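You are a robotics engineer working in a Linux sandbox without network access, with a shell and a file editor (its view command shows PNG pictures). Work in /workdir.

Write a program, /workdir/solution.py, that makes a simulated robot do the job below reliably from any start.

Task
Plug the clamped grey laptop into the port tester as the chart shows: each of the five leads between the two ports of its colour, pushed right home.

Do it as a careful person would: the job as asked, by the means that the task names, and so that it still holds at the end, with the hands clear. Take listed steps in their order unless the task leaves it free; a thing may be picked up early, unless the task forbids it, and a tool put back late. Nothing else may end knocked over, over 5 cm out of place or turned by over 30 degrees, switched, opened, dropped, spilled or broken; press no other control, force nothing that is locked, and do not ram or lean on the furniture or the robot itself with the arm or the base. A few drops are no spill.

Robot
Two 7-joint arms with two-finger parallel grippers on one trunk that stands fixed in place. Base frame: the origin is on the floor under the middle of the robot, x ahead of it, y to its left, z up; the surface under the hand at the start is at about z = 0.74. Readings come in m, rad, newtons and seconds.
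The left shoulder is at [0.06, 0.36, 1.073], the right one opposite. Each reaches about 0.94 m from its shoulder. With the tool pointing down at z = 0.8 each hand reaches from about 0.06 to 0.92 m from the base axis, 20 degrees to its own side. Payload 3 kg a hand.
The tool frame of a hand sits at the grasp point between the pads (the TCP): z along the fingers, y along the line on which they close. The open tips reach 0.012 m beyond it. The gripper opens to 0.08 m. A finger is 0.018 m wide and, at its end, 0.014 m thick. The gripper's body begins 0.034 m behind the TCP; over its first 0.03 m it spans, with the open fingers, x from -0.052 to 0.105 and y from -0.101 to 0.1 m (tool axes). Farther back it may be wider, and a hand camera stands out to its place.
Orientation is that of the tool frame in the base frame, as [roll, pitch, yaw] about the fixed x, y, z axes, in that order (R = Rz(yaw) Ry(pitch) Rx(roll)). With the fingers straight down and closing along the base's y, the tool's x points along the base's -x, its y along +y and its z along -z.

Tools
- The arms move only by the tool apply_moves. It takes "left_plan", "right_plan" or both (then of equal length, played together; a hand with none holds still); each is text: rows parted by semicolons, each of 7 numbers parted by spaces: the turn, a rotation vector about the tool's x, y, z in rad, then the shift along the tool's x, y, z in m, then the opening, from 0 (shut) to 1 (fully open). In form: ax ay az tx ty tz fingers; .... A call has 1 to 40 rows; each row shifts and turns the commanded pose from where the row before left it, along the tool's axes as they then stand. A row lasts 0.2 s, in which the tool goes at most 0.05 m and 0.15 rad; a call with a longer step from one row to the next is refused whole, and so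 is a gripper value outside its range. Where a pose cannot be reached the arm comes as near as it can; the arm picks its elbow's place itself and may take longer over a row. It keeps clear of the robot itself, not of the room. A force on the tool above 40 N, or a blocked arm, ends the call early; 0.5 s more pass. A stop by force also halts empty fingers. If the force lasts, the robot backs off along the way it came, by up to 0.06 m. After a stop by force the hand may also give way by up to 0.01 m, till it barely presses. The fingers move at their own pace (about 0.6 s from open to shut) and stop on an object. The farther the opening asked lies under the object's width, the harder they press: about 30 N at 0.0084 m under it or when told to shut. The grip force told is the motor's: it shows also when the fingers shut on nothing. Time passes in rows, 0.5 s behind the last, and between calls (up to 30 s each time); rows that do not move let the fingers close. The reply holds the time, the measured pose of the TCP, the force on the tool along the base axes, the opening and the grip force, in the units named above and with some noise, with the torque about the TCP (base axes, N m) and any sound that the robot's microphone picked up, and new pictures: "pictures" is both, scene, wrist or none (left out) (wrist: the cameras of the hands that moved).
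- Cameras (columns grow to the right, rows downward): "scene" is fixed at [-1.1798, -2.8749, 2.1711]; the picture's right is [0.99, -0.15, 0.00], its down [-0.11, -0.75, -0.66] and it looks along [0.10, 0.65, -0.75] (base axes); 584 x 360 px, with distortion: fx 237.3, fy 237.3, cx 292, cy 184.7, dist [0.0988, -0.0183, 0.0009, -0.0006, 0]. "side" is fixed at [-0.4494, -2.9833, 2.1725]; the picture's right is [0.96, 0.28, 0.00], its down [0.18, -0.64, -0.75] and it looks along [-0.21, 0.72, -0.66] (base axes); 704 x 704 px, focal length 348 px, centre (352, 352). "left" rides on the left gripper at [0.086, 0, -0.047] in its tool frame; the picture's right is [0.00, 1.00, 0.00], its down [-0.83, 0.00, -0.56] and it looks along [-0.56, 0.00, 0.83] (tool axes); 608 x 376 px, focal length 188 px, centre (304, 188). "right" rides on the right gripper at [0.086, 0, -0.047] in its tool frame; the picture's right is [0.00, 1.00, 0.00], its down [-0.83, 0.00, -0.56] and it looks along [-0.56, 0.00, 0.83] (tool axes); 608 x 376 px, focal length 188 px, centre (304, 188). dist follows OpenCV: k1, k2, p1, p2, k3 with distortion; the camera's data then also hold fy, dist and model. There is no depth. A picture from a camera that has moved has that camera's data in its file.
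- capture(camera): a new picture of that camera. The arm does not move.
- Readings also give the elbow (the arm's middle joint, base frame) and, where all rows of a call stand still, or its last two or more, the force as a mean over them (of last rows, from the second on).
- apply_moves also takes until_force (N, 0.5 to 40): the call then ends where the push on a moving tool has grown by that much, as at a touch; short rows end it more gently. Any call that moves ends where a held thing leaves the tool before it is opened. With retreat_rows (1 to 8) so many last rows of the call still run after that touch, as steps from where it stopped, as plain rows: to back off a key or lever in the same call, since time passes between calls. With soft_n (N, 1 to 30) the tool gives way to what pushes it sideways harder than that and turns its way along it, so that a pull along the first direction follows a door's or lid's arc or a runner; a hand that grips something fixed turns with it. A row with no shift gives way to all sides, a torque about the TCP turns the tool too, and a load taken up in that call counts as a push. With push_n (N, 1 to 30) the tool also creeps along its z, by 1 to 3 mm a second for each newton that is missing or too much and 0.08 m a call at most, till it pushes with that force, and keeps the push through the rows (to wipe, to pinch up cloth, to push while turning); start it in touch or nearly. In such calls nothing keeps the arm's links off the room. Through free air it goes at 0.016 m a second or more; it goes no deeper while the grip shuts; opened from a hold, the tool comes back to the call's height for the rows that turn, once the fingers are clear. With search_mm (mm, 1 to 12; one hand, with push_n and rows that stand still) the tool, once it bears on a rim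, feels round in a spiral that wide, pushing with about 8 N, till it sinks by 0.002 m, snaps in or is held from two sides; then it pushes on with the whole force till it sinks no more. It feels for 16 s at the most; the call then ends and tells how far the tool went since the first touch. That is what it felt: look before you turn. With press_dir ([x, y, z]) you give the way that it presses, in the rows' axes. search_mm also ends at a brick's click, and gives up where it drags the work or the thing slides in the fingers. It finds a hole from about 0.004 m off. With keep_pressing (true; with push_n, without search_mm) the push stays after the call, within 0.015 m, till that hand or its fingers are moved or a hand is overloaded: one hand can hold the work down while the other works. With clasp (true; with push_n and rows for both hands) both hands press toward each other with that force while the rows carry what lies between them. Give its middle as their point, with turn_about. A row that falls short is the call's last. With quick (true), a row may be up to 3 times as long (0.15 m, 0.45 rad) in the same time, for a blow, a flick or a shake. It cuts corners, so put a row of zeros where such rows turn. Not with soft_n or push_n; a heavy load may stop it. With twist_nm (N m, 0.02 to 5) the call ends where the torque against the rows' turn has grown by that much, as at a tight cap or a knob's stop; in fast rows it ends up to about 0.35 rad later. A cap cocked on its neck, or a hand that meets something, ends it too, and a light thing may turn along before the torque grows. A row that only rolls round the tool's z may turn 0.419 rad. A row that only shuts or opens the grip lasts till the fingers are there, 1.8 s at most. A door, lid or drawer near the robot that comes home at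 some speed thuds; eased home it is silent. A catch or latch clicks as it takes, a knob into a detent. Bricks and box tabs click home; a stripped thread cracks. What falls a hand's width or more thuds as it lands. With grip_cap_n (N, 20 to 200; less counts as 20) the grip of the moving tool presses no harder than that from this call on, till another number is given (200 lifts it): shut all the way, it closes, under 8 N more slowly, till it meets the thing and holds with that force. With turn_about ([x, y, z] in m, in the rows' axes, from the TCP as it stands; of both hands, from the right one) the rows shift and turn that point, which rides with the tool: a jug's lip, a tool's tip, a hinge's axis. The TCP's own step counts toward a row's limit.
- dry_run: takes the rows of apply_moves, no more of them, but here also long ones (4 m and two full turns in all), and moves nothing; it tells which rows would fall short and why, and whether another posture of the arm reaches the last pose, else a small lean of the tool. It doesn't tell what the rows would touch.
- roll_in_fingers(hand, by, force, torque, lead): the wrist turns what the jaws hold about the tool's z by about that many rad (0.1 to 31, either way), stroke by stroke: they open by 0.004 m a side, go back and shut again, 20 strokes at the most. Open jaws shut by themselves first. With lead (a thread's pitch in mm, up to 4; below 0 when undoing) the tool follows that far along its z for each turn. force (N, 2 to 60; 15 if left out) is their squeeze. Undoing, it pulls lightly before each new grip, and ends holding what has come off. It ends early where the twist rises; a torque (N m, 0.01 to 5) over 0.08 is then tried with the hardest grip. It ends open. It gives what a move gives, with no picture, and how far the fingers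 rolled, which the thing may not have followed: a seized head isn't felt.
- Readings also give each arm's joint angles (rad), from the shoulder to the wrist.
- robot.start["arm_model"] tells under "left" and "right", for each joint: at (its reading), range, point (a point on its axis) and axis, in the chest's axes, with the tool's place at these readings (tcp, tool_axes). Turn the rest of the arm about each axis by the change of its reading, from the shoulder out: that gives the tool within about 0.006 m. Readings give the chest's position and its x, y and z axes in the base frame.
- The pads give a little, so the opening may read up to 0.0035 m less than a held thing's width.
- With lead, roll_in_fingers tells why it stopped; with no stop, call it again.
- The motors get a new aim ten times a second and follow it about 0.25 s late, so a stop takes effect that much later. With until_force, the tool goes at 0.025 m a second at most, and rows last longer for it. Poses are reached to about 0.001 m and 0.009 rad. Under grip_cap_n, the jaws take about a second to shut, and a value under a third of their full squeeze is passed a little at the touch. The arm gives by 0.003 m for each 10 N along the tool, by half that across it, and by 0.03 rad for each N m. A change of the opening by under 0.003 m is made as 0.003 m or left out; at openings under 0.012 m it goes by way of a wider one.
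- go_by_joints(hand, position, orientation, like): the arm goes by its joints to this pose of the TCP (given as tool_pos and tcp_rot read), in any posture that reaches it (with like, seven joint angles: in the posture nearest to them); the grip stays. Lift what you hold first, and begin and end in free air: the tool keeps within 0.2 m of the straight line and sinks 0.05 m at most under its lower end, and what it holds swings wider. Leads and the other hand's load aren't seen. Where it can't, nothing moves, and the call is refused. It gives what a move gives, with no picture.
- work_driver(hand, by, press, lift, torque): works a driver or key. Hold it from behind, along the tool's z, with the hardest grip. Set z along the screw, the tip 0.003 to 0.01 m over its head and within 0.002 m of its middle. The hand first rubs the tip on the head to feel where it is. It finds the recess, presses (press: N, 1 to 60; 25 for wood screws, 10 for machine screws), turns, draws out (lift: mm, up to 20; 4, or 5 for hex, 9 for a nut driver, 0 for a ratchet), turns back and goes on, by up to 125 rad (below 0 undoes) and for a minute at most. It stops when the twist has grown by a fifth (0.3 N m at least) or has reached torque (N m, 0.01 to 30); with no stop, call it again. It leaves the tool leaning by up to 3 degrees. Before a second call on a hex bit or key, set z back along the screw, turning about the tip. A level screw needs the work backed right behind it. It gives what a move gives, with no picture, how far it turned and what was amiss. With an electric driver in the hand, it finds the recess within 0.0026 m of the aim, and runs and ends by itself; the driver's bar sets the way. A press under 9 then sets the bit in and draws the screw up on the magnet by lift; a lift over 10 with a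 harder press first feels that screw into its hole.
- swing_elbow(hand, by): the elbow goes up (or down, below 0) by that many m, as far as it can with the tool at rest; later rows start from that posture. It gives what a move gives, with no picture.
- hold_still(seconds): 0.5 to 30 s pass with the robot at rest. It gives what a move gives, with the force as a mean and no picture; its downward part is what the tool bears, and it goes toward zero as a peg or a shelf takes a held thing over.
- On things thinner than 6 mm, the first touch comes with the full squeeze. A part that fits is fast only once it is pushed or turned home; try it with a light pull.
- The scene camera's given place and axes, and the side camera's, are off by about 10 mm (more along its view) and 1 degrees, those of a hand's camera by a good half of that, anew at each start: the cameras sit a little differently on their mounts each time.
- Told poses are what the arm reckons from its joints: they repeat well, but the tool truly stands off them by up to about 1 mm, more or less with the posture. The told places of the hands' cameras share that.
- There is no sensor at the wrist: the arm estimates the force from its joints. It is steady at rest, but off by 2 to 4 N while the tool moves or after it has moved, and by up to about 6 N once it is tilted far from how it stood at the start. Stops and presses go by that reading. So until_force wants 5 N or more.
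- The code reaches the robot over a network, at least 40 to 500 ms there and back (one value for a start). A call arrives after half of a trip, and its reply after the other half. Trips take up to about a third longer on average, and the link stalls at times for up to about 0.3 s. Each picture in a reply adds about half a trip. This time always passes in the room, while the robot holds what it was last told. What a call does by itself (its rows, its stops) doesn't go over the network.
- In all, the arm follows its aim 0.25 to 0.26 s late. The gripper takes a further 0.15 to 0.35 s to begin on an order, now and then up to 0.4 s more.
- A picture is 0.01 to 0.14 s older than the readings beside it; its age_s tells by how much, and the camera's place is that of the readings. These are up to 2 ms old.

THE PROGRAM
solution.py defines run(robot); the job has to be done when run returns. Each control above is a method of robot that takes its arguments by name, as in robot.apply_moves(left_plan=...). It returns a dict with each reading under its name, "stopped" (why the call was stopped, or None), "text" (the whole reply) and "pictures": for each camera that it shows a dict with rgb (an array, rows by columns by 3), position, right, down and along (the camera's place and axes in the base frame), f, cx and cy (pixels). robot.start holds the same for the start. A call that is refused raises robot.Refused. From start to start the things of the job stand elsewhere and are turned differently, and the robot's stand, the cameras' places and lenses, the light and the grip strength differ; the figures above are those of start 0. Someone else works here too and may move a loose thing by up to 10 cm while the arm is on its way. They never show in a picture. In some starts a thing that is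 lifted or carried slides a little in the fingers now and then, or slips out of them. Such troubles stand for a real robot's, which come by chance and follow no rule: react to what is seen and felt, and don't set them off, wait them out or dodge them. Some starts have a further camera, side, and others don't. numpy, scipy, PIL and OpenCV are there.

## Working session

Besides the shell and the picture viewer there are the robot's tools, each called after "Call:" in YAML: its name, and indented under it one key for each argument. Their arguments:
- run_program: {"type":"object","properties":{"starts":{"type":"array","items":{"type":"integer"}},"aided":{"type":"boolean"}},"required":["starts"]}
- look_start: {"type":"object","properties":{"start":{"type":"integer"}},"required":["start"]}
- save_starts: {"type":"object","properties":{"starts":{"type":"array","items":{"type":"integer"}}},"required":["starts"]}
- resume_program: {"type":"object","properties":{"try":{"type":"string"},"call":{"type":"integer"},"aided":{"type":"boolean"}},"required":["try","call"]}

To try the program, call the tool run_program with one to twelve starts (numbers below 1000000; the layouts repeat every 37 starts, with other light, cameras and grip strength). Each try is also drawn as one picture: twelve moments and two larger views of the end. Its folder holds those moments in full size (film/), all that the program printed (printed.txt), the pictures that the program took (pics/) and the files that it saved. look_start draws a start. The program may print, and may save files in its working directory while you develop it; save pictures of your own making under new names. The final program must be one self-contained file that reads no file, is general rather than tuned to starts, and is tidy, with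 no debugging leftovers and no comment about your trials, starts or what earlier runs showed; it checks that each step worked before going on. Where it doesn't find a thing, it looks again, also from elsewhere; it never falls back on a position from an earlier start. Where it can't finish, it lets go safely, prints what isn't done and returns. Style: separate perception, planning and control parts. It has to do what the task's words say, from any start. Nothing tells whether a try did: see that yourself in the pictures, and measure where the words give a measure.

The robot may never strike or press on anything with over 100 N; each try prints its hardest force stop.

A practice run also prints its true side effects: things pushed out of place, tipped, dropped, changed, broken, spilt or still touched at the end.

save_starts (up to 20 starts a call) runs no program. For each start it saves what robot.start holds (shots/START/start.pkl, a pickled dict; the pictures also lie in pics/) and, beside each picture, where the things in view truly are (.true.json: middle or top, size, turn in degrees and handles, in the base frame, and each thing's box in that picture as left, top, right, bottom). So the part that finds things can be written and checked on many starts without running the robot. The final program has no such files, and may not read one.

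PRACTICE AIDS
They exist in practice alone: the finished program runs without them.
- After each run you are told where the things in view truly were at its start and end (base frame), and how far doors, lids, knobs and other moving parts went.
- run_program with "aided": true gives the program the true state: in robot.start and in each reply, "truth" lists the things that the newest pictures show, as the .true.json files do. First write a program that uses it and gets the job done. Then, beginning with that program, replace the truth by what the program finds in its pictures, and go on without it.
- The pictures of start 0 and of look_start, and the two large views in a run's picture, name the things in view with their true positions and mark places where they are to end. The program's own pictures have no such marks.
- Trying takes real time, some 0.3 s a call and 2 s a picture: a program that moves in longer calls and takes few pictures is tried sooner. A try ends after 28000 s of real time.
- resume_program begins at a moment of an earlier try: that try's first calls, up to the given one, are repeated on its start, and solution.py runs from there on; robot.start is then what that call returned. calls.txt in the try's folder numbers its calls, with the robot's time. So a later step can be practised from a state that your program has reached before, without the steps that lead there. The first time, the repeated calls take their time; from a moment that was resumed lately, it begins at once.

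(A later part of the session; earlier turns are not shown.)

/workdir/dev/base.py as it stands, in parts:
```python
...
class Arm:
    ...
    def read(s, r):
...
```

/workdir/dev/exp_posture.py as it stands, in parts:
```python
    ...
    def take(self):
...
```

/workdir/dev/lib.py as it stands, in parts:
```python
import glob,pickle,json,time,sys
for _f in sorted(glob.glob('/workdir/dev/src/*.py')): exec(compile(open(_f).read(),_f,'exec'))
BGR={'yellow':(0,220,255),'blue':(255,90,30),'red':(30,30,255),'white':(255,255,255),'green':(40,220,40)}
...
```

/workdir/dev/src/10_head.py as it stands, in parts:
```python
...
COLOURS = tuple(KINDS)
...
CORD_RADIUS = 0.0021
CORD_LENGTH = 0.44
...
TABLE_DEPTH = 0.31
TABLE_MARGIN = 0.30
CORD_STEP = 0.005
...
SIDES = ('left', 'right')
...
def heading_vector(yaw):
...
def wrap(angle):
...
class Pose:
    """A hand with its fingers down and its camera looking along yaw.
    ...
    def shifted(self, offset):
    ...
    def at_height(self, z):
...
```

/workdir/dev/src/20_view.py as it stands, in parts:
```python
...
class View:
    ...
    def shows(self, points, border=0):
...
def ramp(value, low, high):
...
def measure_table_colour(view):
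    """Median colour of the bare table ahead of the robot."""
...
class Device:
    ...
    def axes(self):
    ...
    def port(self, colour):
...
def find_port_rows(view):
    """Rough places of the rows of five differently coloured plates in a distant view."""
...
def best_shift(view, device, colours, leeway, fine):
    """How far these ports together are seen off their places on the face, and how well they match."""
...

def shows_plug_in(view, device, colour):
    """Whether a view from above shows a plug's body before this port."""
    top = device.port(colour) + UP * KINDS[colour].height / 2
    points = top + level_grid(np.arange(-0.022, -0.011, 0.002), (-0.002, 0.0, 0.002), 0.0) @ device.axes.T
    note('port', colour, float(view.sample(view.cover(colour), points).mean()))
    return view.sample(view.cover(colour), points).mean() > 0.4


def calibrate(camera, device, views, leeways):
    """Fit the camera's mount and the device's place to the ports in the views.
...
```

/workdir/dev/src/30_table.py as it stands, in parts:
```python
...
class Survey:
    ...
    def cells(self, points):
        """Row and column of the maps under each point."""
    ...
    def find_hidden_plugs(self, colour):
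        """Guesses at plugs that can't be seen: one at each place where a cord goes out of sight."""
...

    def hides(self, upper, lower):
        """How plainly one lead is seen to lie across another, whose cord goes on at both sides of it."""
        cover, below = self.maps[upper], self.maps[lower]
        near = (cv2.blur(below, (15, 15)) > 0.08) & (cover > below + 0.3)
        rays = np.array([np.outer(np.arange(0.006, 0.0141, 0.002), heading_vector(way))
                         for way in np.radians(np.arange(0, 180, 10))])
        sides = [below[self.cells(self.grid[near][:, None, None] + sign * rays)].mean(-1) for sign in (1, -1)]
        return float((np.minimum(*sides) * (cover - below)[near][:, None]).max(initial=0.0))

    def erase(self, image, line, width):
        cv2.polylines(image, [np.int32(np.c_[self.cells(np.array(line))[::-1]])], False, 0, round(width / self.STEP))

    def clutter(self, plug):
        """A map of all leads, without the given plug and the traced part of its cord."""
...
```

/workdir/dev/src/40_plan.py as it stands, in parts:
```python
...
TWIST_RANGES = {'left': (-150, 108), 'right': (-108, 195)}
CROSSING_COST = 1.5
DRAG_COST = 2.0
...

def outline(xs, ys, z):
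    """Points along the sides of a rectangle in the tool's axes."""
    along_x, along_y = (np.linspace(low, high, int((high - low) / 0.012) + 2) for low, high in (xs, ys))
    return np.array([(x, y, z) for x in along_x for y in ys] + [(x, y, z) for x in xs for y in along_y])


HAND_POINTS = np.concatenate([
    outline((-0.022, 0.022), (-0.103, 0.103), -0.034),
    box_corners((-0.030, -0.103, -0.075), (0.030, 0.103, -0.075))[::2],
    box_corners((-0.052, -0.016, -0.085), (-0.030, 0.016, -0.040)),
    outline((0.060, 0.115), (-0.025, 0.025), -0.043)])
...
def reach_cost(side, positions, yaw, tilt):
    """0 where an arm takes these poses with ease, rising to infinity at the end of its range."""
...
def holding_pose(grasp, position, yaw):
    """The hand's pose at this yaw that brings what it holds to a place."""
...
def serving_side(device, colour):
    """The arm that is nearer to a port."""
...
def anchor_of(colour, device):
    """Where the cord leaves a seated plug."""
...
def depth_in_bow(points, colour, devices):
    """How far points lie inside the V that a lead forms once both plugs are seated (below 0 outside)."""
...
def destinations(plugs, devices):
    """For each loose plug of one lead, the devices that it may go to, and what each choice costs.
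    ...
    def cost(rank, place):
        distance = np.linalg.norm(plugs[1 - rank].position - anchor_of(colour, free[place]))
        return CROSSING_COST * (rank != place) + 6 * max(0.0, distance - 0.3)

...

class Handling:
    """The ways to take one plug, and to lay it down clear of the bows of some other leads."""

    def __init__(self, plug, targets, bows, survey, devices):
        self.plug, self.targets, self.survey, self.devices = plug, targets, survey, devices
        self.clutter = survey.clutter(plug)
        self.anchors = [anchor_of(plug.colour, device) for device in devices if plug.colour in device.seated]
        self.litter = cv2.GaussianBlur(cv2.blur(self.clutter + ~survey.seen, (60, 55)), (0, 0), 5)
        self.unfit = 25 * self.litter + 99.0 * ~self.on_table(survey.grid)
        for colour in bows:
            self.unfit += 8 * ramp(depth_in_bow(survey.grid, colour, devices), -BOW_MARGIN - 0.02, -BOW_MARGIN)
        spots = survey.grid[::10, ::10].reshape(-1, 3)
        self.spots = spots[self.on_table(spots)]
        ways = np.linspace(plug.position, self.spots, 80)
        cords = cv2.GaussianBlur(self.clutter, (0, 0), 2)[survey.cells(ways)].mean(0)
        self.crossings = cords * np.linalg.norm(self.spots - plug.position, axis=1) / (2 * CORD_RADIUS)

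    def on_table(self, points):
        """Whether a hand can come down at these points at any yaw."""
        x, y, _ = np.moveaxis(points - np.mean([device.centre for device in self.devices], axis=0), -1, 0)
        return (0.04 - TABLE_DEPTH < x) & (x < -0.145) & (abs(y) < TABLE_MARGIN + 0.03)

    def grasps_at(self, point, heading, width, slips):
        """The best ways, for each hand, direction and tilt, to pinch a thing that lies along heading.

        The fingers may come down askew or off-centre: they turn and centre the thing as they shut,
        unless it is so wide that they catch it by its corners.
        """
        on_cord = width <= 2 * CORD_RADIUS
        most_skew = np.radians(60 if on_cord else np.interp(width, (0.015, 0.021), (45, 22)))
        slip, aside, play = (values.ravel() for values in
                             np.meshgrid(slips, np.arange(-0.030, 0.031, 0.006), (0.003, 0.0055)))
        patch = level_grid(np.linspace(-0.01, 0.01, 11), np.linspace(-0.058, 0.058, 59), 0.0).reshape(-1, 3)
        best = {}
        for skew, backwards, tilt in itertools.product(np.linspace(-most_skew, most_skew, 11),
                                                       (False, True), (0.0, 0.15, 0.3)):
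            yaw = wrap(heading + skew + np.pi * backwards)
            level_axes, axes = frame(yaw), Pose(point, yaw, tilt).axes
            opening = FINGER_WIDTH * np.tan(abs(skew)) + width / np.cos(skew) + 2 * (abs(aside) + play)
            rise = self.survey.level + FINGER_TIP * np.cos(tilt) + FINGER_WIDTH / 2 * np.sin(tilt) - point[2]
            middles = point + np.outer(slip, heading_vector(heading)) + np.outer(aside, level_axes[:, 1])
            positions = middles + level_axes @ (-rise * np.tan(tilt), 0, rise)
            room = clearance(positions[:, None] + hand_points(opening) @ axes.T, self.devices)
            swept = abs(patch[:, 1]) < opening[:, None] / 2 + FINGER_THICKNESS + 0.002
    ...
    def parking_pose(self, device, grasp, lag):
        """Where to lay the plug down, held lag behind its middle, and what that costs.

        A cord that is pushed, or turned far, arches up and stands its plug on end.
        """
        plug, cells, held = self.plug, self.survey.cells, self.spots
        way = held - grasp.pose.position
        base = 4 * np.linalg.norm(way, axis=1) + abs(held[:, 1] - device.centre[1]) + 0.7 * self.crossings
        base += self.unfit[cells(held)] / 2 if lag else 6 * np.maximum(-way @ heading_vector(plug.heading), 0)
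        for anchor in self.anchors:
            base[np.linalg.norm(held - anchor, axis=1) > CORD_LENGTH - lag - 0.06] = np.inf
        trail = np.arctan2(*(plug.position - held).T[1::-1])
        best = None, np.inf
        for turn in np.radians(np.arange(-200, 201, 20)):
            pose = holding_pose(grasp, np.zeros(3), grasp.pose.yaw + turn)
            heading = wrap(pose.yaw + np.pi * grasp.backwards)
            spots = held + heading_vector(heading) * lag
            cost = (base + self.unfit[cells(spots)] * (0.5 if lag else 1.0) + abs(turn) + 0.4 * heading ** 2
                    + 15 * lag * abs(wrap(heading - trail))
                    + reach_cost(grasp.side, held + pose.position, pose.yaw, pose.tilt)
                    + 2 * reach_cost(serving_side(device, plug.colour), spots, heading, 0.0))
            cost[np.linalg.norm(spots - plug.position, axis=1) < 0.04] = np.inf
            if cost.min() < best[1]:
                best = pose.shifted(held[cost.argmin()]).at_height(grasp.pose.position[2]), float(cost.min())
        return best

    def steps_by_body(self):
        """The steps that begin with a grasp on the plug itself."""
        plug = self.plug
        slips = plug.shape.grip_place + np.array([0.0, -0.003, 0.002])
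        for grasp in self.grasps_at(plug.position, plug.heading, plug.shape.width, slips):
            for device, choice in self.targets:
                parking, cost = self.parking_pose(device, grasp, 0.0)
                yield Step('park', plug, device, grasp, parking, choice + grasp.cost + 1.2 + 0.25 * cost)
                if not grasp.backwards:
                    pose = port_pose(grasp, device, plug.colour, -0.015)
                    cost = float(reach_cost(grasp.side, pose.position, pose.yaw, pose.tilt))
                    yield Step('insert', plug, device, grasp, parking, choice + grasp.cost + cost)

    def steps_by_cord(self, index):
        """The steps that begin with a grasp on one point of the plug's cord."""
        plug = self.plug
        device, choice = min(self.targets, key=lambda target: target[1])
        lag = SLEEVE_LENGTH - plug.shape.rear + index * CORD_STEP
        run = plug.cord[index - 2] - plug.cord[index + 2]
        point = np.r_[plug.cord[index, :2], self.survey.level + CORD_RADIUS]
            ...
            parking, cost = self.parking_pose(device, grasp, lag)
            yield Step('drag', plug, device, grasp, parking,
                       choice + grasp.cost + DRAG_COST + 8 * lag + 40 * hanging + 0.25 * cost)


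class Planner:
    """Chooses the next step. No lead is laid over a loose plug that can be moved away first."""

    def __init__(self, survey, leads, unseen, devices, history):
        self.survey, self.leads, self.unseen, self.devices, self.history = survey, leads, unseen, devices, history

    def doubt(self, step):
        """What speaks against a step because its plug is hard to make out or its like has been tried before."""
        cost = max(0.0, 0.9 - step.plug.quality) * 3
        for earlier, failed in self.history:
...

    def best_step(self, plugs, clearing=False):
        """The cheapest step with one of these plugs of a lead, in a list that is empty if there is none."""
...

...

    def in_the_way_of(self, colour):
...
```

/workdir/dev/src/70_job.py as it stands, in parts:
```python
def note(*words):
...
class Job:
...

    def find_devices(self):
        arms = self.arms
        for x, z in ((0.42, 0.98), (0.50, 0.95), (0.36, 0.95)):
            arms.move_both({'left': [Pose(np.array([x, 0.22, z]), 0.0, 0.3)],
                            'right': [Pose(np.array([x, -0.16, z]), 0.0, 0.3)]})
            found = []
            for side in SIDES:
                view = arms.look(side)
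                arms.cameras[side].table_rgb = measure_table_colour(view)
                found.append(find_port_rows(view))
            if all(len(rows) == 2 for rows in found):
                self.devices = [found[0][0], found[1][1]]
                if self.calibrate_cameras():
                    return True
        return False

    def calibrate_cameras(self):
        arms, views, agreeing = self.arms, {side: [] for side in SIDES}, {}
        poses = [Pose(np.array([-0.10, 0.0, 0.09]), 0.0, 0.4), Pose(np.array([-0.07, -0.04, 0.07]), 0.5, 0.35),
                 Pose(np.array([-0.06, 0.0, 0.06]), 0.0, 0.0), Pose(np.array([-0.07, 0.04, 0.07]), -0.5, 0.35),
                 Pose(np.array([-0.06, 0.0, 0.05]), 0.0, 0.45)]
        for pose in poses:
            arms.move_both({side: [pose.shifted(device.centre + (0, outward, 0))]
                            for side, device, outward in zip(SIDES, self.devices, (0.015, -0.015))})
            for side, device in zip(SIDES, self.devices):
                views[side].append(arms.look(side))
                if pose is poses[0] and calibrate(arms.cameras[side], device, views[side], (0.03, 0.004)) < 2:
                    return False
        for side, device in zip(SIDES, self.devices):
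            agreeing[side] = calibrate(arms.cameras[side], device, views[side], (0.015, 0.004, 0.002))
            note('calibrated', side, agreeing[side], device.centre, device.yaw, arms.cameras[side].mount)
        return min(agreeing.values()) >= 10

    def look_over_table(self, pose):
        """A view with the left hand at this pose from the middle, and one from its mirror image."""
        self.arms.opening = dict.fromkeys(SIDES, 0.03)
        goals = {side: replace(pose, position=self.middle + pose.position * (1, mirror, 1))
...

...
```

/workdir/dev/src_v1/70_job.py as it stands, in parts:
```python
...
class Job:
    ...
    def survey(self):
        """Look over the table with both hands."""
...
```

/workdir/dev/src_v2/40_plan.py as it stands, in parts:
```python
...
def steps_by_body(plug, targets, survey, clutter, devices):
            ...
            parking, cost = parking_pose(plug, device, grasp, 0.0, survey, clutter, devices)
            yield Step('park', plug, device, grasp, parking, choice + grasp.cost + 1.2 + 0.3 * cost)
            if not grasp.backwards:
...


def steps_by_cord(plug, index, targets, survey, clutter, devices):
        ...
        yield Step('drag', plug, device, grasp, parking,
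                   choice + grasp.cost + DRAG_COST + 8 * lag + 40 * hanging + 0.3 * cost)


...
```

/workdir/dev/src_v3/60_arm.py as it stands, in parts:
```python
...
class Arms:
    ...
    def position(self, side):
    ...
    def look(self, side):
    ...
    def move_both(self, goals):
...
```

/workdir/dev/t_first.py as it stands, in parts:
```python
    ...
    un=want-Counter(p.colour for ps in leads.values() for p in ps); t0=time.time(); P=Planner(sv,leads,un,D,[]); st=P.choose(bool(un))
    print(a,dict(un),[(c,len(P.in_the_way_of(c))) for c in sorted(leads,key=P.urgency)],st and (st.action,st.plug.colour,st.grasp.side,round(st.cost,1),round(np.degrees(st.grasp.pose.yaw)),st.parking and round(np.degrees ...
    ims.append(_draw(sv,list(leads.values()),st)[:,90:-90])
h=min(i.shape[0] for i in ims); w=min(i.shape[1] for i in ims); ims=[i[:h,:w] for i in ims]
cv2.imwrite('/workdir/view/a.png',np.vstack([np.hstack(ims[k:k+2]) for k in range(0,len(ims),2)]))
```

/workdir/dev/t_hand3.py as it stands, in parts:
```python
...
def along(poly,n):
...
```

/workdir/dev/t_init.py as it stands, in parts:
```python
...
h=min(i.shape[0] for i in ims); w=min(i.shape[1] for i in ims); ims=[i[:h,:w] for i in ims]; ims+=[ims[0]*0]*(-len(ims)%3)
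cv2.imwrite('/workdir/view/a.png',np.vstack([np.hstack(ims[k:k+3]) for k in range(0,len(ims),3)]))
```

View /workdir/view/a.png

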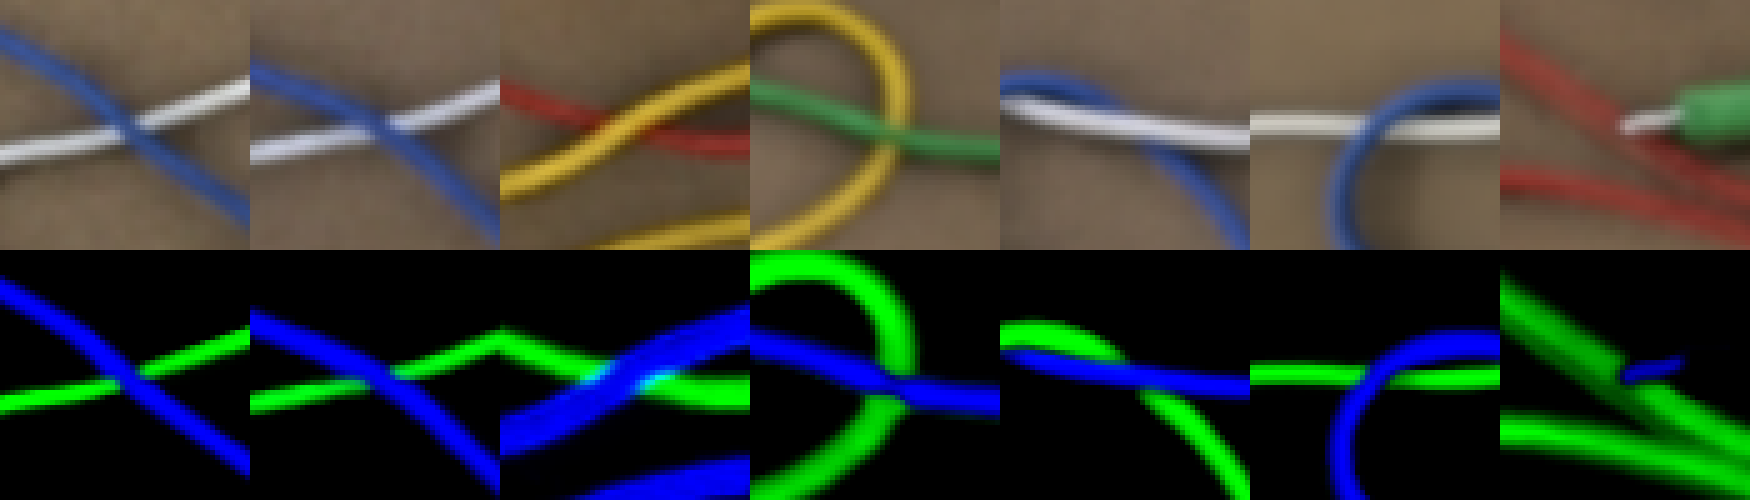

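```bash
cd /workdir; python3 - <<'E'
import re
def sub(f,a,b,n=1):
    p='/workdir/dev/src/'+f; s=open(p).read(); assert s.count(a)>=1,(f,a); open(p,'w').write(s.replace(a,b,n))
def cut(f,a,b,new):
    p='/workdir/dev/src/'+f; s=open(p).read(); i=s.index(a); j=s.index(b,i) if b else len(s); open(p,'w').write(s[:i]+new+s[j:])
sub('30_table.py','''    def hides(self, upper, lower):
        """How plainly one lead is seen to lie across another, whose cord goes on at both sides of it."""''','''    def lies_across(self, upper, lower):
        """Whether one lead hides a bit of another, whose cord goes on at both sides of it."""''')
sub('30_table.py',"return float((np.minimum(*sides) * (cover - below)[near][:, None]).max(initial=0.0))","return bool(np.any(np.minimum(*sides) * (cover - below)[near][:, None] > 0.5))")
sub('30_table.py',"""    def erase(self""","""    def crossings(self, cover, start, ends):
        \"\"\"About how many of the cords in a map lie across the straight ways from one point to others.\"\"\"
        ways = self.cells(np.linspace(start, ends, 120))
        lengths = np.linalg.norm((ends - start)[:, :2], axis=1)
        return cv2.GaussianBlur(cover, (0, 0), 2)[ways].mean(0) * lengths / (2 * CORD_RADIUS)

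    def erase(self""")
cut('40_plan.py','CROSSING_COST = 1.5','\n\ndef outline','''LOOP_COST = 2.5
HOOK_COST = 2.0
DRAG_COST = 2.0
BURYING_COST = 0.8
LEAVING_COST = 5.0
FAIR_COST = 5.5
''')
sub('40_plan.py','CROSSING_COST * (rank','LOOP_COST * (rank')
cut('40_plan.py','class Handling:','    def grasps_at','''class Handling:
    """The ways to take one plug, and to lay it down where it is easier to take.

    A plug that is carried across a lead which lies on its cord hooks that lead and drags it along.
    """

    def __init__(self, plug, targets, upper_leads, survey, devices):
        self.plug, self.survey, self.devices = plug, survey, devices
        self.clutter = survey.clutter(plug)
        self.anchors = [anchor_of(plug.colour, device) for device in devices if plug.colour in device.seated]
        self.unfit = 25 * cv2.GaussianBlur(cv2.blur(self.clutter + ~survey.seen, (60, 55)), (0, 0), 5)
        self.unfit += 99.0 * ~self.on_table(survey.grid)
        for colour in set.intersection(*(device.seated for device in devices)):
            self.unfit += ramp(depth_in_bow(survey.grid, colour, devices), -0.04, -0.01)
        spots = survey.grid[::10, ::10].reshape(-1, 3)
        self.spots = spots[self.on_table(spots)]
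        uppers = sum((weight * survey.maps[colour] for colour, weight in upper_leads.items()), 0 * self.clutter)
        ports = np.array([anchor_of(plug.colour, device) for device, _ in targets])
        hooks = np.minimum(survey.crossings(uppers, plug.position, ports), 1.0)
        self.targets = [(device, cost + HOOK_COST * hook) for (device, cost), hook in zip(targets, hooks)]
        self.ways = survey.crossings(0.7 * self.clutter + 2 * HOOK_COST * uppers, plug.position, self.spots)

    def on_table(self, points):
        x, y, _ = np.moveaxis(points - np.mean([device.centre for device in self.devices], axis=0), -1, 0)
        return (0.03 - TABLE_DEPTH < x) & (x < -0.04) & (abs(y) < TABLE_MARGIN + 0.03)

    def overreach(self, positions, pose):
        """How far hands at these positions, turned like the pose, come too near the faces and their plugs."""
        ahead = (HAND_POINTS @ pose.axes.T)[:, 0].max()
        limit = np.full(len(positions), self.survey.face - 0.01)
        for device in self.devices:
            for colour in device.seated:
                limit[abs(positions[:, 1] - device.port(colour)[1]) < 0.125] = self.survey.face - 0.055
        return np.maximum(positions[:, 0] + ahead - limit, 0.0)

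''')
cut('40_plan.py','        way = held - grasp.pose.position','    def steps_by_body','''        way = held - grasp.pose.position
        base = 5 * np.linalg.norm(way, axis=1) + 0.5 * abs(held[:, 1] - device.centre[1]) + self.ways
        base += self.unfit[cells(held)] / 2 if lag else 6 * np.maximum(-way @ heading_vector(plug.heading), 0)
        for anchor in self.anchors:
            base[np.linalg.norm(held - anchor, axis=1) > CORD_LENGTH - lag - 0.06] = np.inf
        trail = np.arctan2(*(plug.position - held).T[1::-1])
        best = None, np.inf
        for turn in np.radians(np.arange(-200, 201, 20)):
            pose = holding_pose(grasp, np.zeros(3), grasp.pose.yaw + turn)
            heading = wrap(pose.yaw + np.pi * grasp.backwards)
            spots = held + heading_vector(heading) * lag
            cost = (base + self.unfit[cells(spots)] * (0.5 if lag else 1.0) + abs(turn) + 0.4 * heading ** 2
                    + 15 * lag * abs(wrap(heading - trail)) + 100 * self.overreach(spots, Pose(None, heading))
                    + reach_cost(grasp.side, held + pose.position, pose.yaw, pose.tilt)
                    + 2 * reach_cost(serving_side(device, plug.colour), spots, heading, 0.0))
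            cost[self.overreach(held + pose.position, pose) > 0] = np.inf
            cost[np.linalg.norm(spots - plug.position, axis=1) + 0.03 * abs(turn) < 0.04] = np.inf
            if cost.min() < best[1]:
                best = pose.shifted(held[cost.argmin()]).at_height(grasp.pose.position[2]), float(cost.min())
        return best

''')
sub('40_plan.py','choice + grasp.cost + 1.2 + 0.25 * cost','choice + grasp.cost + 1.2 + 0.3 * cost')
sub('40_plan.py','40 * hanging + 0.25 * cost','40 * hanging + 0.3 * cost')
cut('40_plan.py','class Planner:','    def doubt','''class Planner:
    """Chooses the next step, so that the leads are seated in an order that spoils the fewest others."""

    def __init__(self, survey, leads, unseen, devices, history):
        self.survey, self.leads, self.unseen, self.devices, self.history = survey, leads, unseen, devices, history
        self.uppers = {lower: {upper: 1.0 if upper in leads else 0.3 for upper in COLOURS
                               if upper != lower and survey.lies_across(upper, lower)} for lower in leads}

''')
cut('40_plan.py','    def best_step',None,'''    def best_step(self, plugs):
        """The cheapest step with one of these plugs of a lead, in a list that is empty if there is none."""
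        def cheapest(steps):
            steps = [replace(step, cost=step.cost + self.doubt(step)) for step in steps if np.isfinite(step.cost)]
            return sorted(best + steps, key=lambda step: step.cost)[:1]

        best = []
        if not plugs:
            return best
        options = [Handling(plug, targets, self.uppers[plug.colour], self.survey, self.devices)
                   for plug, targets in destinations(plugs, self.devices).items()]
        for handling in options:
            if not handling.plug.hidden:
                best = cheapest(handling.steps_by_body())
        for index, handling in itertools.product(range(3, 40, 3), options):
            floor = DRAG_COST + 8 * index * CORD_STEP + 0.8
            if index < len(handling.plug.cord) - 3 and not (best and best[0].cost < floor):
                best = cheapest(handling.steps_by_cord(index))
        return best

    def harm(self, first, later):
        """What it costs to seat one lead before another: it comes to lie on its plugs, or pulls at it."""
        buried = 1.5 * self.unseen[later]
        for plug in self.leads[later]:
            depth = depth_in_bow(plug.position, first, self.devices)
            buried += (np.interp(depth, (-0.045, -0.015, 0.015, 0.045), (0, 1, 1, 0.7))
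                       * np.interp(self.survey.face - plug.position[0], (0.03, 0.15), (2.5, 1.0)))
        begun = any(later in device.seated for device in self.devices)
        return BURYING_COST * buried + LEAVING_COST * begun + 1.5 * (later in self.uppers[first])

    def regrets(self):
        """For each lead, how much more harm is done in all if it is the next one."""
        harms = {pair: self.harm(*pair) for pair in itertools.permutations(self.leads, 2)}
        totals = {order: sum(harms[pair] for pair in itertools.combinations(order, 2))
                  for order in itertools.permutations(self.leads)}
        return {colour: min(total for order, total in totals.items() if order[0] == colour) - min(totals.values())
                for colour in self.leads}

    def choose(self, guessing):
        """The next step, or None. With guessing, cords are also taken whose plugs can't be seen."""
        steps = []
        for colour, regret in sorted(self.regrets().items(), key=lambda item: item[1]):
            if any(step.cost < regret for step in steps):
                break
            own = self.best_step(self.leads[colour])
            if guessing and not (own and own[0].cost < FAIR_COST):
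                own += self.best_step(self.survey.find_hidden_plugs(colour))
            steps += [replace(step, cost=step.cost + regret) for step in own]
        return min(steps, key=lambda step: step.cost, default=None)
''')
# calibration
sub('20_view.py','''def shows_plug_in''','''def find_depth(view, device):
    """The device, moved toward or away from the robot until its row of ports has the size that it shows."""
    trials = [replace(device, centre=device.centre + (depth, 0, 0)) for depth in np.arange(-0.05, 0.051, 0.01)]
    return max(trials, key=lambda trial: best_shift(view, trial, trial.colours, 0.03, False)[1])


def shows_plug_in''')
cut('70_job.py','    def find_devices','    def look_over_table','''    def find_devices(self):
        arms = self.arms
        for x, y, z in ((0.42, 0.19, 0.98), (0.50, 0.19, 0.95), (0.46, 0.13, 1.0), (0.54, 0.24, 0.98)):
            arms.move_both({'left': [Pose(np.array([x, y, z]), 0.0, 0.25)],
                            'right': [Pose(np.array([x, y - 0.35, z]), 0.0, 0.25)]})
            found = []
            for side in SIDES:
                view = arms.look(side)
                arms.cameras[side].table_rgb = measure_table_colour(view)
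                found.append(find_port_rows(view))
            if all(len(rows) == 2 for rows in found):
                self.devices = [found[0][0], found[1][1]]
                if self.calibrate_cameras():
                    return True
        return False

    def calibrate_cameras(self):
        arms, views, agreeing = self.arms, {side: [] for side in SIDES}, {}
        poses = [Pose(np.array([-0.09, 0.0, 0.10]), 0.0, 0.25), Pose(np.array([-0.06, -0.04, 0.07]), 0.5, 0.25),
                 Pose(np.array([-0.06, 0.0, 0.06]), 0.0, -0.05), Pose(np.array([-0.06, 0.04, 0.07]), -0.5, 0.2),
                 Pose(np.array([-0.05, 0.0, 0.05]), 0.0, 0.35)]
        for pose in poses:
            arms.move_both({side: [pose.shifted(device.centre + (0, outward, 0))]
                            for side, device, outward in zip(SIDES, self.devices, (0.015, -0.015))})
            for side, device in zip(SIDES, self.devices):
                views[side].append(arms.look(side))
                if pose is poses[0]:
                    device.centre = find_depth(views[side][0], device).centre
                    if calibrate(arms.cameras[side], device, views[side], (0.03, 0.004)) < 2:
                        return False
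        for side, device in zip(SIDES, self.devices):
            agreeing[side] = calibrate(arms.cameras[side], device, views[side], (0.015, 0.004, 0.002))
            note('calibrated', side, agreeing[side], device.centre, device.yaw, arms.cameras[side].mount)
        return min(agreeing.values()) >= 10

''')
p='dev/t_first.py'; s=open(p).read()
s=s.replace("[(c,len(P.in_the_way_of(c))) for c in sorted(leads,key=P.urgency)]","{c[0]:round(float(v),1) for c,v in P.regrets().items()}").replace("round(st.cost,1)","round(float(st.cost),1)").replace("ims[k:k+2]","ims[k:k+3]").replace("len(ims),2)","len(ims),3)")
open(p,'w').write(s)
p='dev/t_cal2.py'; s=open(p).read(); s=s.replace("q0=best","dev=find_depth(v,dev); q0=best"); open(p,'w').write(s)
E
python3 dev/t_cal2.py runs/023_start{9,5,11,17} runs/022_start{21,18}
python3 dev/t_first.py 023_start{4,10,15,20,14,19,8}:12 022_start{26,32,13,7,18,1,16,21}:12
```

```text
/023_start9 left 0.92 [0.9  0.98 0.97 0.97 0.97] sharp 6.8
/023_start9 right 0.85 [0.98 0.96 0.99 0.98 0.98] sharp 9.8
/023_start5 left 0.90 [0.95 0.99 0.98 0.98 0.97] sharp 7.2
/023_start5 right 0.88 [0.97 0.94 0.99 0.97 0.98] sharp 7.3
023_start11 left 0.89 [0.95 0.99 0.98 0.97 0.97] sharp 7.4
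023_start11 right 0.91 [0.98 0.97 0.99 0.98 0.98] sharp 12.1
023_start17 left 0.92 [0.92 0.99 0.97 0.98 0.97] sharp 6.5
023_start17 right 0.94 [0.98 0.97 0.99 0.97 0.98] sharp 12.6
022_start21 left 0.91 [0.95 0.99 0.98 0.98 0.97] sharp 5.7
022_start21 right 0.89 [0.98 0.97 0.99 0.97 0.98] sharp 9.7
022_start18 left 0.87 [0.94 0.91 0.98 0.98 0.98] sharp 7.4
022_start18 right 0.91 [0.97 0.94 0.99 0.95 0.97] sharp 6.3
023_start4:12 {} {'y': 1.1, 'b': 0.0, 'r': 2.2, 'w': 5.6, 'g': 4.8} ('insert', 'blue', 'left', 0.9, 24, 24) 0.6s
023_start10:12 {} {'y': 0.0, 'b': 1.3, 'r': 3.4, 'w': 5.2, 'g': 7.8} ('insert', 'yellow', 'right', 1.4, -30, -30) 1.2s
023_start15:12 {} {'y': 3.4, 'b': 0.0, 'r': 0.7, 'w': 5.6, 'g': 4.3} ('insert', 'blue', 'left', 0.9, 69, 49) 1.3s
023_start20:12 {} {'y': 0.6, 'b': 0.9, 'r': 5.2, 'w': 7.3, 'g': 0.0} ('insert', 'green', 'left', 0.1, -90, -50) 0.8s
023_start14:12 {} {'y': 0.0, 'b': 1.6, 'r': 4.0, 'w': 7.4, 'g': 5.6} ('insert', 'blue', 'left', 2.6, 57, 57) 3.9s
023_start19:12 {} {'y': 0.0, 'b': 1.5, 'r': 5.9, 'w': 7.6, 'g': 3.1} ('insert', 'green', 'left', 3.3, -90, -50) 5.8s
023_start8:12 {} {'y': 0.0, 'b': 2.9, 'r': 3.9, 'w': 1.0, 'g': 2.7} ('insert', 'yellow', 'left', 0.8, -96, -76) 0.4s
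022_start26:12 {} {'y': 2.1, 'b': 0.1, 'r': 0.0, 'w': 7.8, 'g': 1.5} ('insert', 'green', 'left', 1.5, -123, -63) 3.2s
022_start32:12 {} {'y': 0.7, 'b': 0.0, 'r': 7.2, 'w': 7.2, 'g': 7.9} ('insert', 'yellow', 'left', 1.8, -15, -15) 1.0s
022_start13:12 {} {'y': 0.1, 'b': 0.0, 'r': 4.4, 'w': 7.9, 'g': 3.1} ('insert', 'yellow', 'right', 2.0, -18, -18) 1.0s
022_start7:12 {} {'y': 0.0, 'b': 2.0, 'r': 1.6, 'w': 6.0, 'g': 3.1} ('insert', 'blue', 'left', 2.1, 48, 48) 2.2s
022_start18:12 {} {'y': 0.0, 'b': 3.1, 'r': 0.5, 'w': 3.7, 'g': 4.7} ('insert', 'yellow', 'left', 1.3, -126, -66) 1.2s
022_start1:12 {} {'y': 0.0, 'b': 0.3, 'r': 2.1, 'w': 4.8, 'g': 6.1} ('insert', 'yellow', 'left', 0.3, -57, -37) 1.2s
022_start16:12 {} {'y': 0.0, 'b': 1.8, 'r': 6.0, 'w': 0.9, 'g': 4.8} ('insert', 'white', 'right', 1.2, 87, 47) 1.2s
022_start21:12 {} {'y': 0.0, 'b': 2.6, 'r': 4.2, 'w': 6.7, 'g': 3.5} ('insert', 'blue', 'left', 2.9, 54, 54) 2.7s
```

View /workdir/view/a.png

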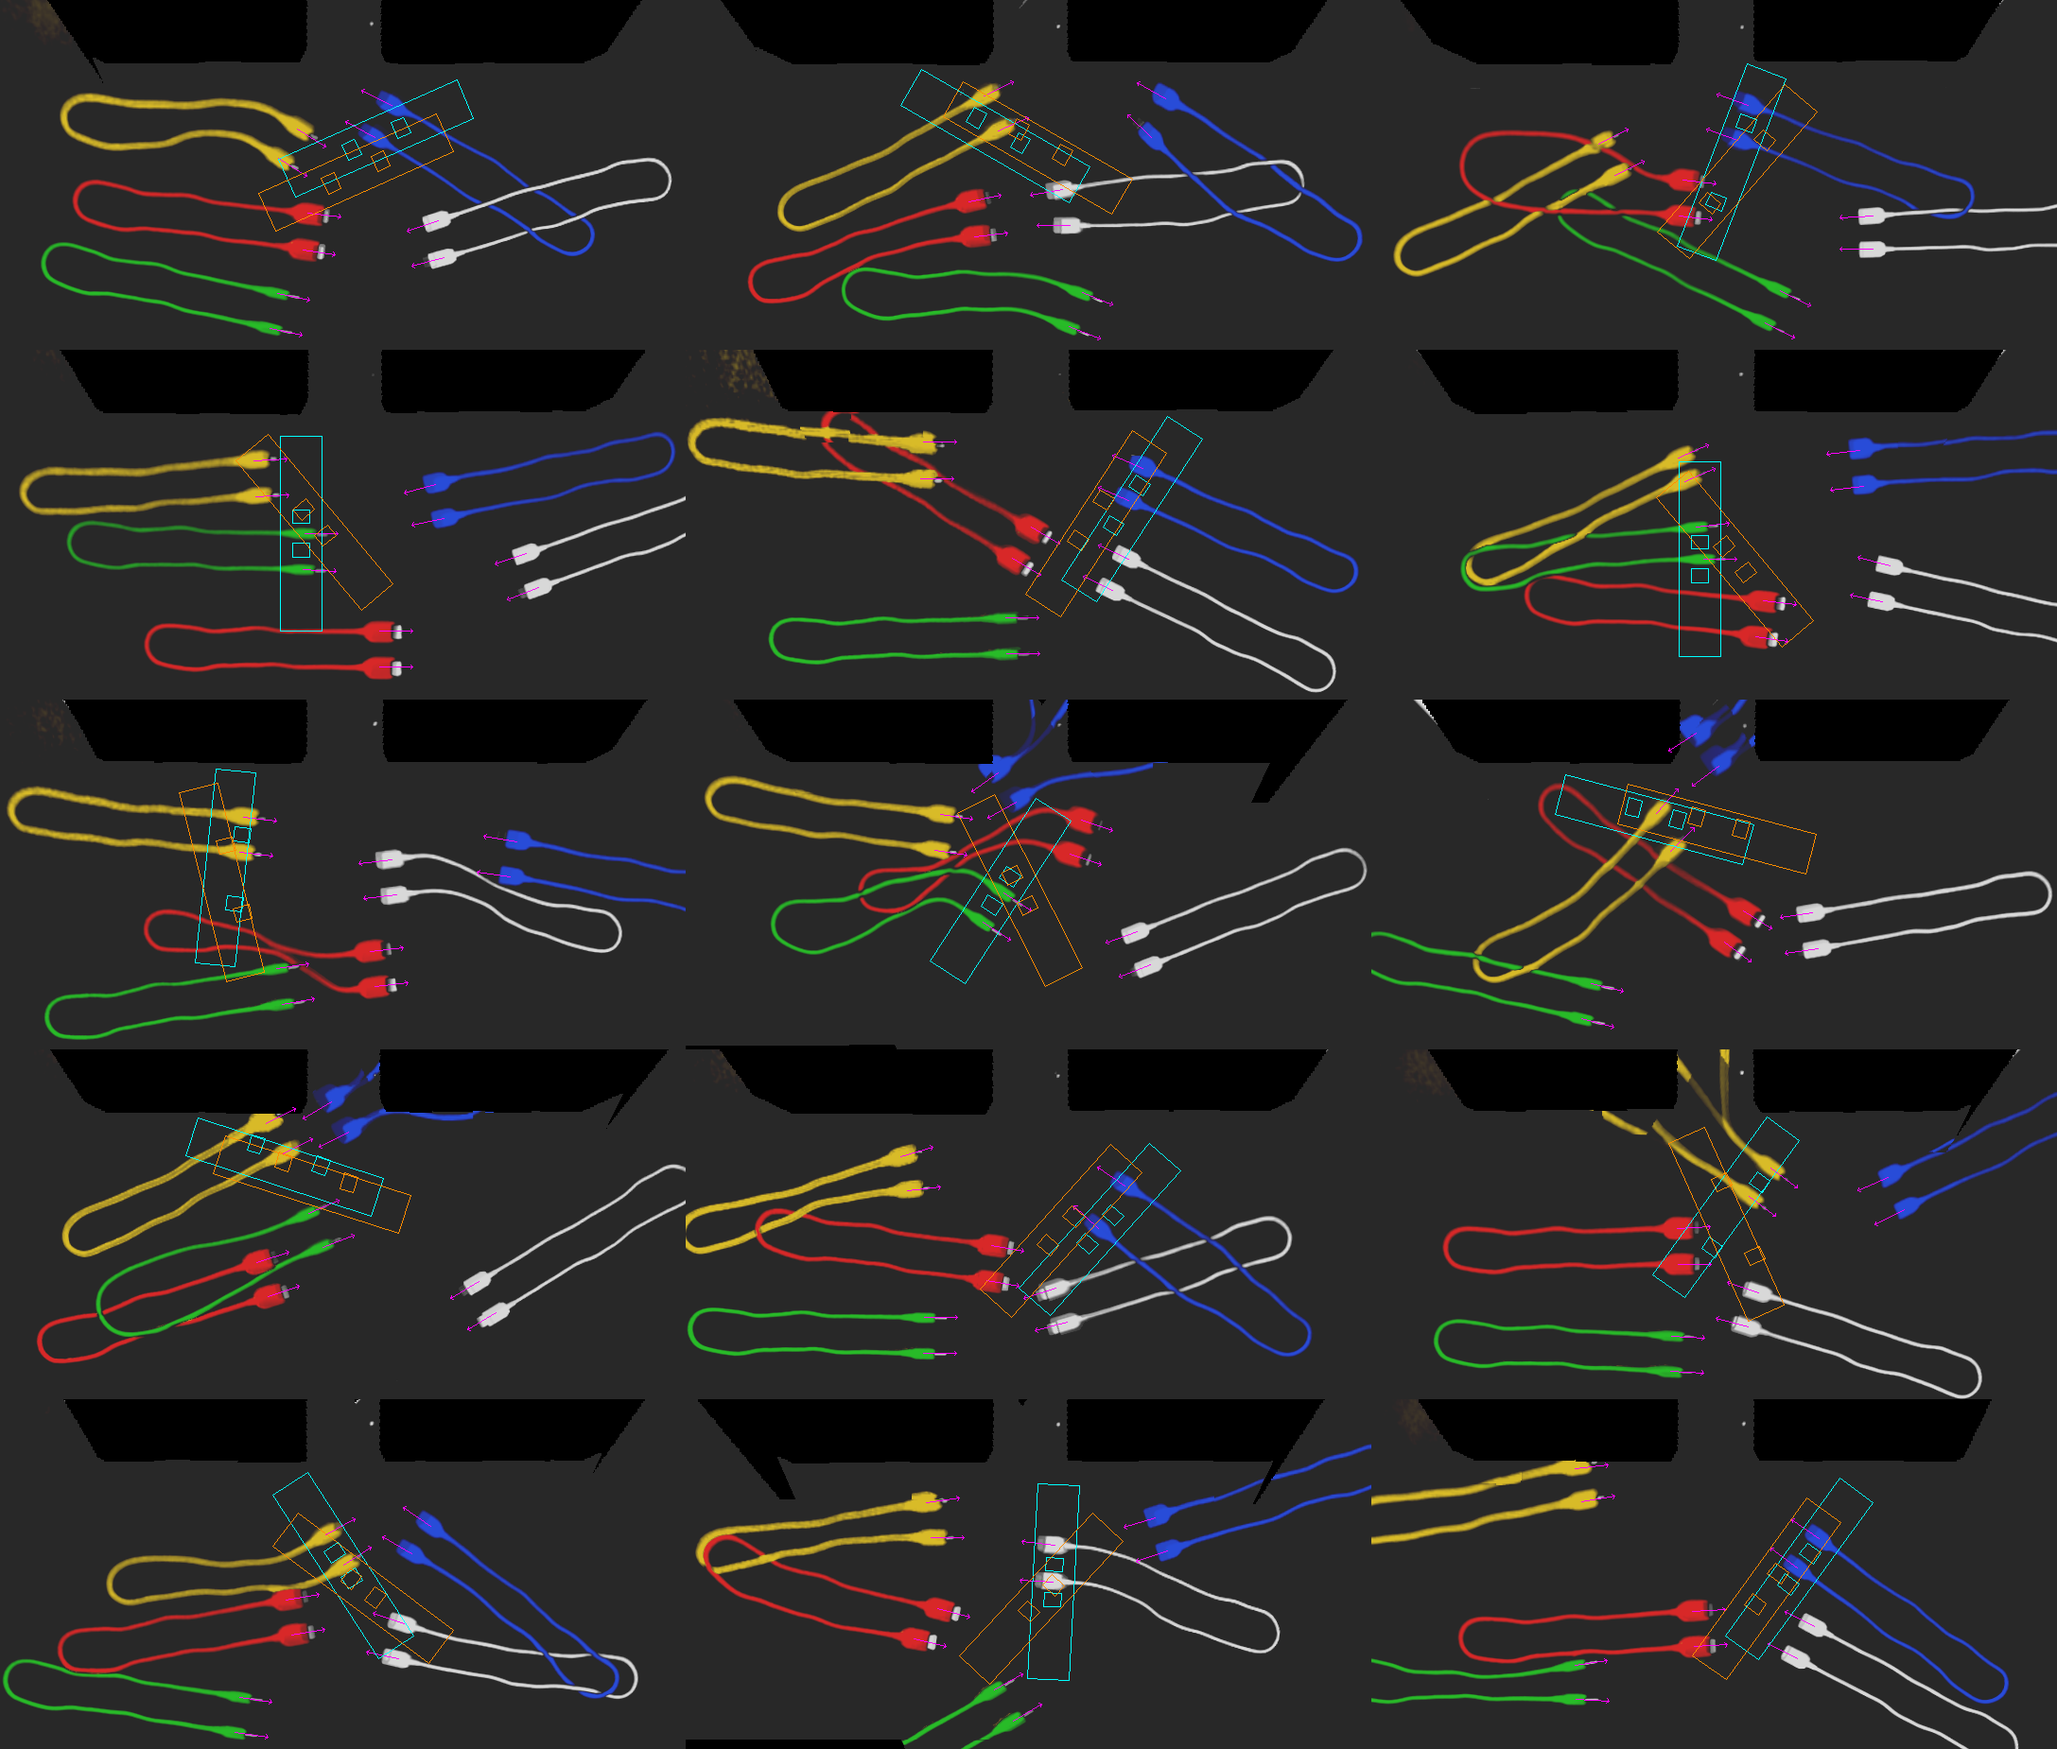

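```bash
cd /workdir; python3 - <<'E'
def sub(f,a,b,n=1):
    p='/workdir/dev/src/'+f; s=open(p).read(); assert s.count(a)>=1,(f,a); open(p,'w').write(s.replace(a,b,n))
sub('40_plan.py','BURYING_COST = 0.8\nLEAVING_COST = 5.0','BURYING_COST = 2.0\nLEAVING_COST = 9.0')
sub('40_plan.py','(0.03, 0.15), (2.5, 1.0)','(0.01, 0.05, 0.15), (4.0, 2.2, 1.0)')
sub('40_plan.py','1.5 * (later in self.uppers[first])','HOOK_COST * (later in self.uppers[first])')
sub('40_plan.py','''        begun = any(later in device.seated for device in self.devices)
        return BURYING_COST * buried + LEAVING_COST * begun + HOOK''','''        return BURYING_COST * buried + HOOK''')
sub('40_plan.py','''        return {colour: min(total for order, total in totals.items() if order[0] == colour) - min(totals.values())
                for colour in self.leads}
''','''        regrets = {colour: min(total for order, total in totals.items() if order[0] == colour) - min(totals.values())
                   for colour in self.leads}
        begun = [colour for colour in self.leads if any(colour in device.seated for device in self.devices)]
        return {colour: 0.0 if colour in begun else regret + LEAVING_COST * bool(begun)
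                for colour, regret in regrets.items()}
''')
sub('40_plan.py','"""For each lead, how much more harm is done in all if it is the next one."""','"""For each lead, how much more harm is done in all if it is next. One that is begun comes first."""')
E
python3 dev/t_first.py 023_start{14,19,15}:12 022_start{26,32,13,7,16,21}:12; dev/build.sh dev/debug.py
```

```text
023_start14:12 {} {'y': 0.0, 'b': 4.4, 'r': 8.8, 'w': 19.0, 'g': 14.2} ('drag', 'yellow', 'left', 5.0, -84, -44) 3.7s
023_start19:12 {} {'y': 0.0, 'b': 3.6, 'r': 14.5, 'w': 18.8, 'g': 7.7} ('insert', 'yellow', 'left', 4.3, -21, -21) 5.0s
023_start15:12 {} {'y': 6.7, 'b': 0.0, 'r': 1.6, 'w': 12.0, 'g': 9.0} ('insert', 'blue', 'left', 0.9, 69, 49) 0.6s
022_start26:12 {} {'y': 7.0, 'b': 0.0, 'r': 1.7, 'w': 20.9, 'g': 7.2} ('insert', 'blue', 'right', 4.7, 81, 21) 2.5s
022_start32:12 {} {'y': 6.0, 'b': 0.0, 'r': 20.3, 'w': 22.0, 'g': 23.8} ('insert', 'blue', 'right', 5.5, 90, 50) 0.4s
022_start13:12 {} {'y': 1.9, 'b': 0.0, 'r': 15.6, 'w': 24.6, 'g': 13.1} ('insert', 'blue', 'right', 3.2, 90, 50) 1.0s
022_start7:12 {} {'y': 0.0, 'b': 4.9, 'r': 3.8, 'w': 13.2, 'g': 7.6} ('insert', 'yellow', 'left', 2.6, -27, -27) 0.6s
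022_start16:12 {} {'y': 0.0, 'b': 4.4, 'r': 14.7, 'w': 2.1, 'g': 11.9} ('insert', 'yellow', 'left', 2.0, -126, -46) 0.5s
022_start21:12 {} {'y': 0.0, 'b': 8.3, 'r': 12.8, 'w': 19.3, 'g': 8.8} ('drag', 'yellow', 'left', 4.2, -59, -59) 2.1s
```

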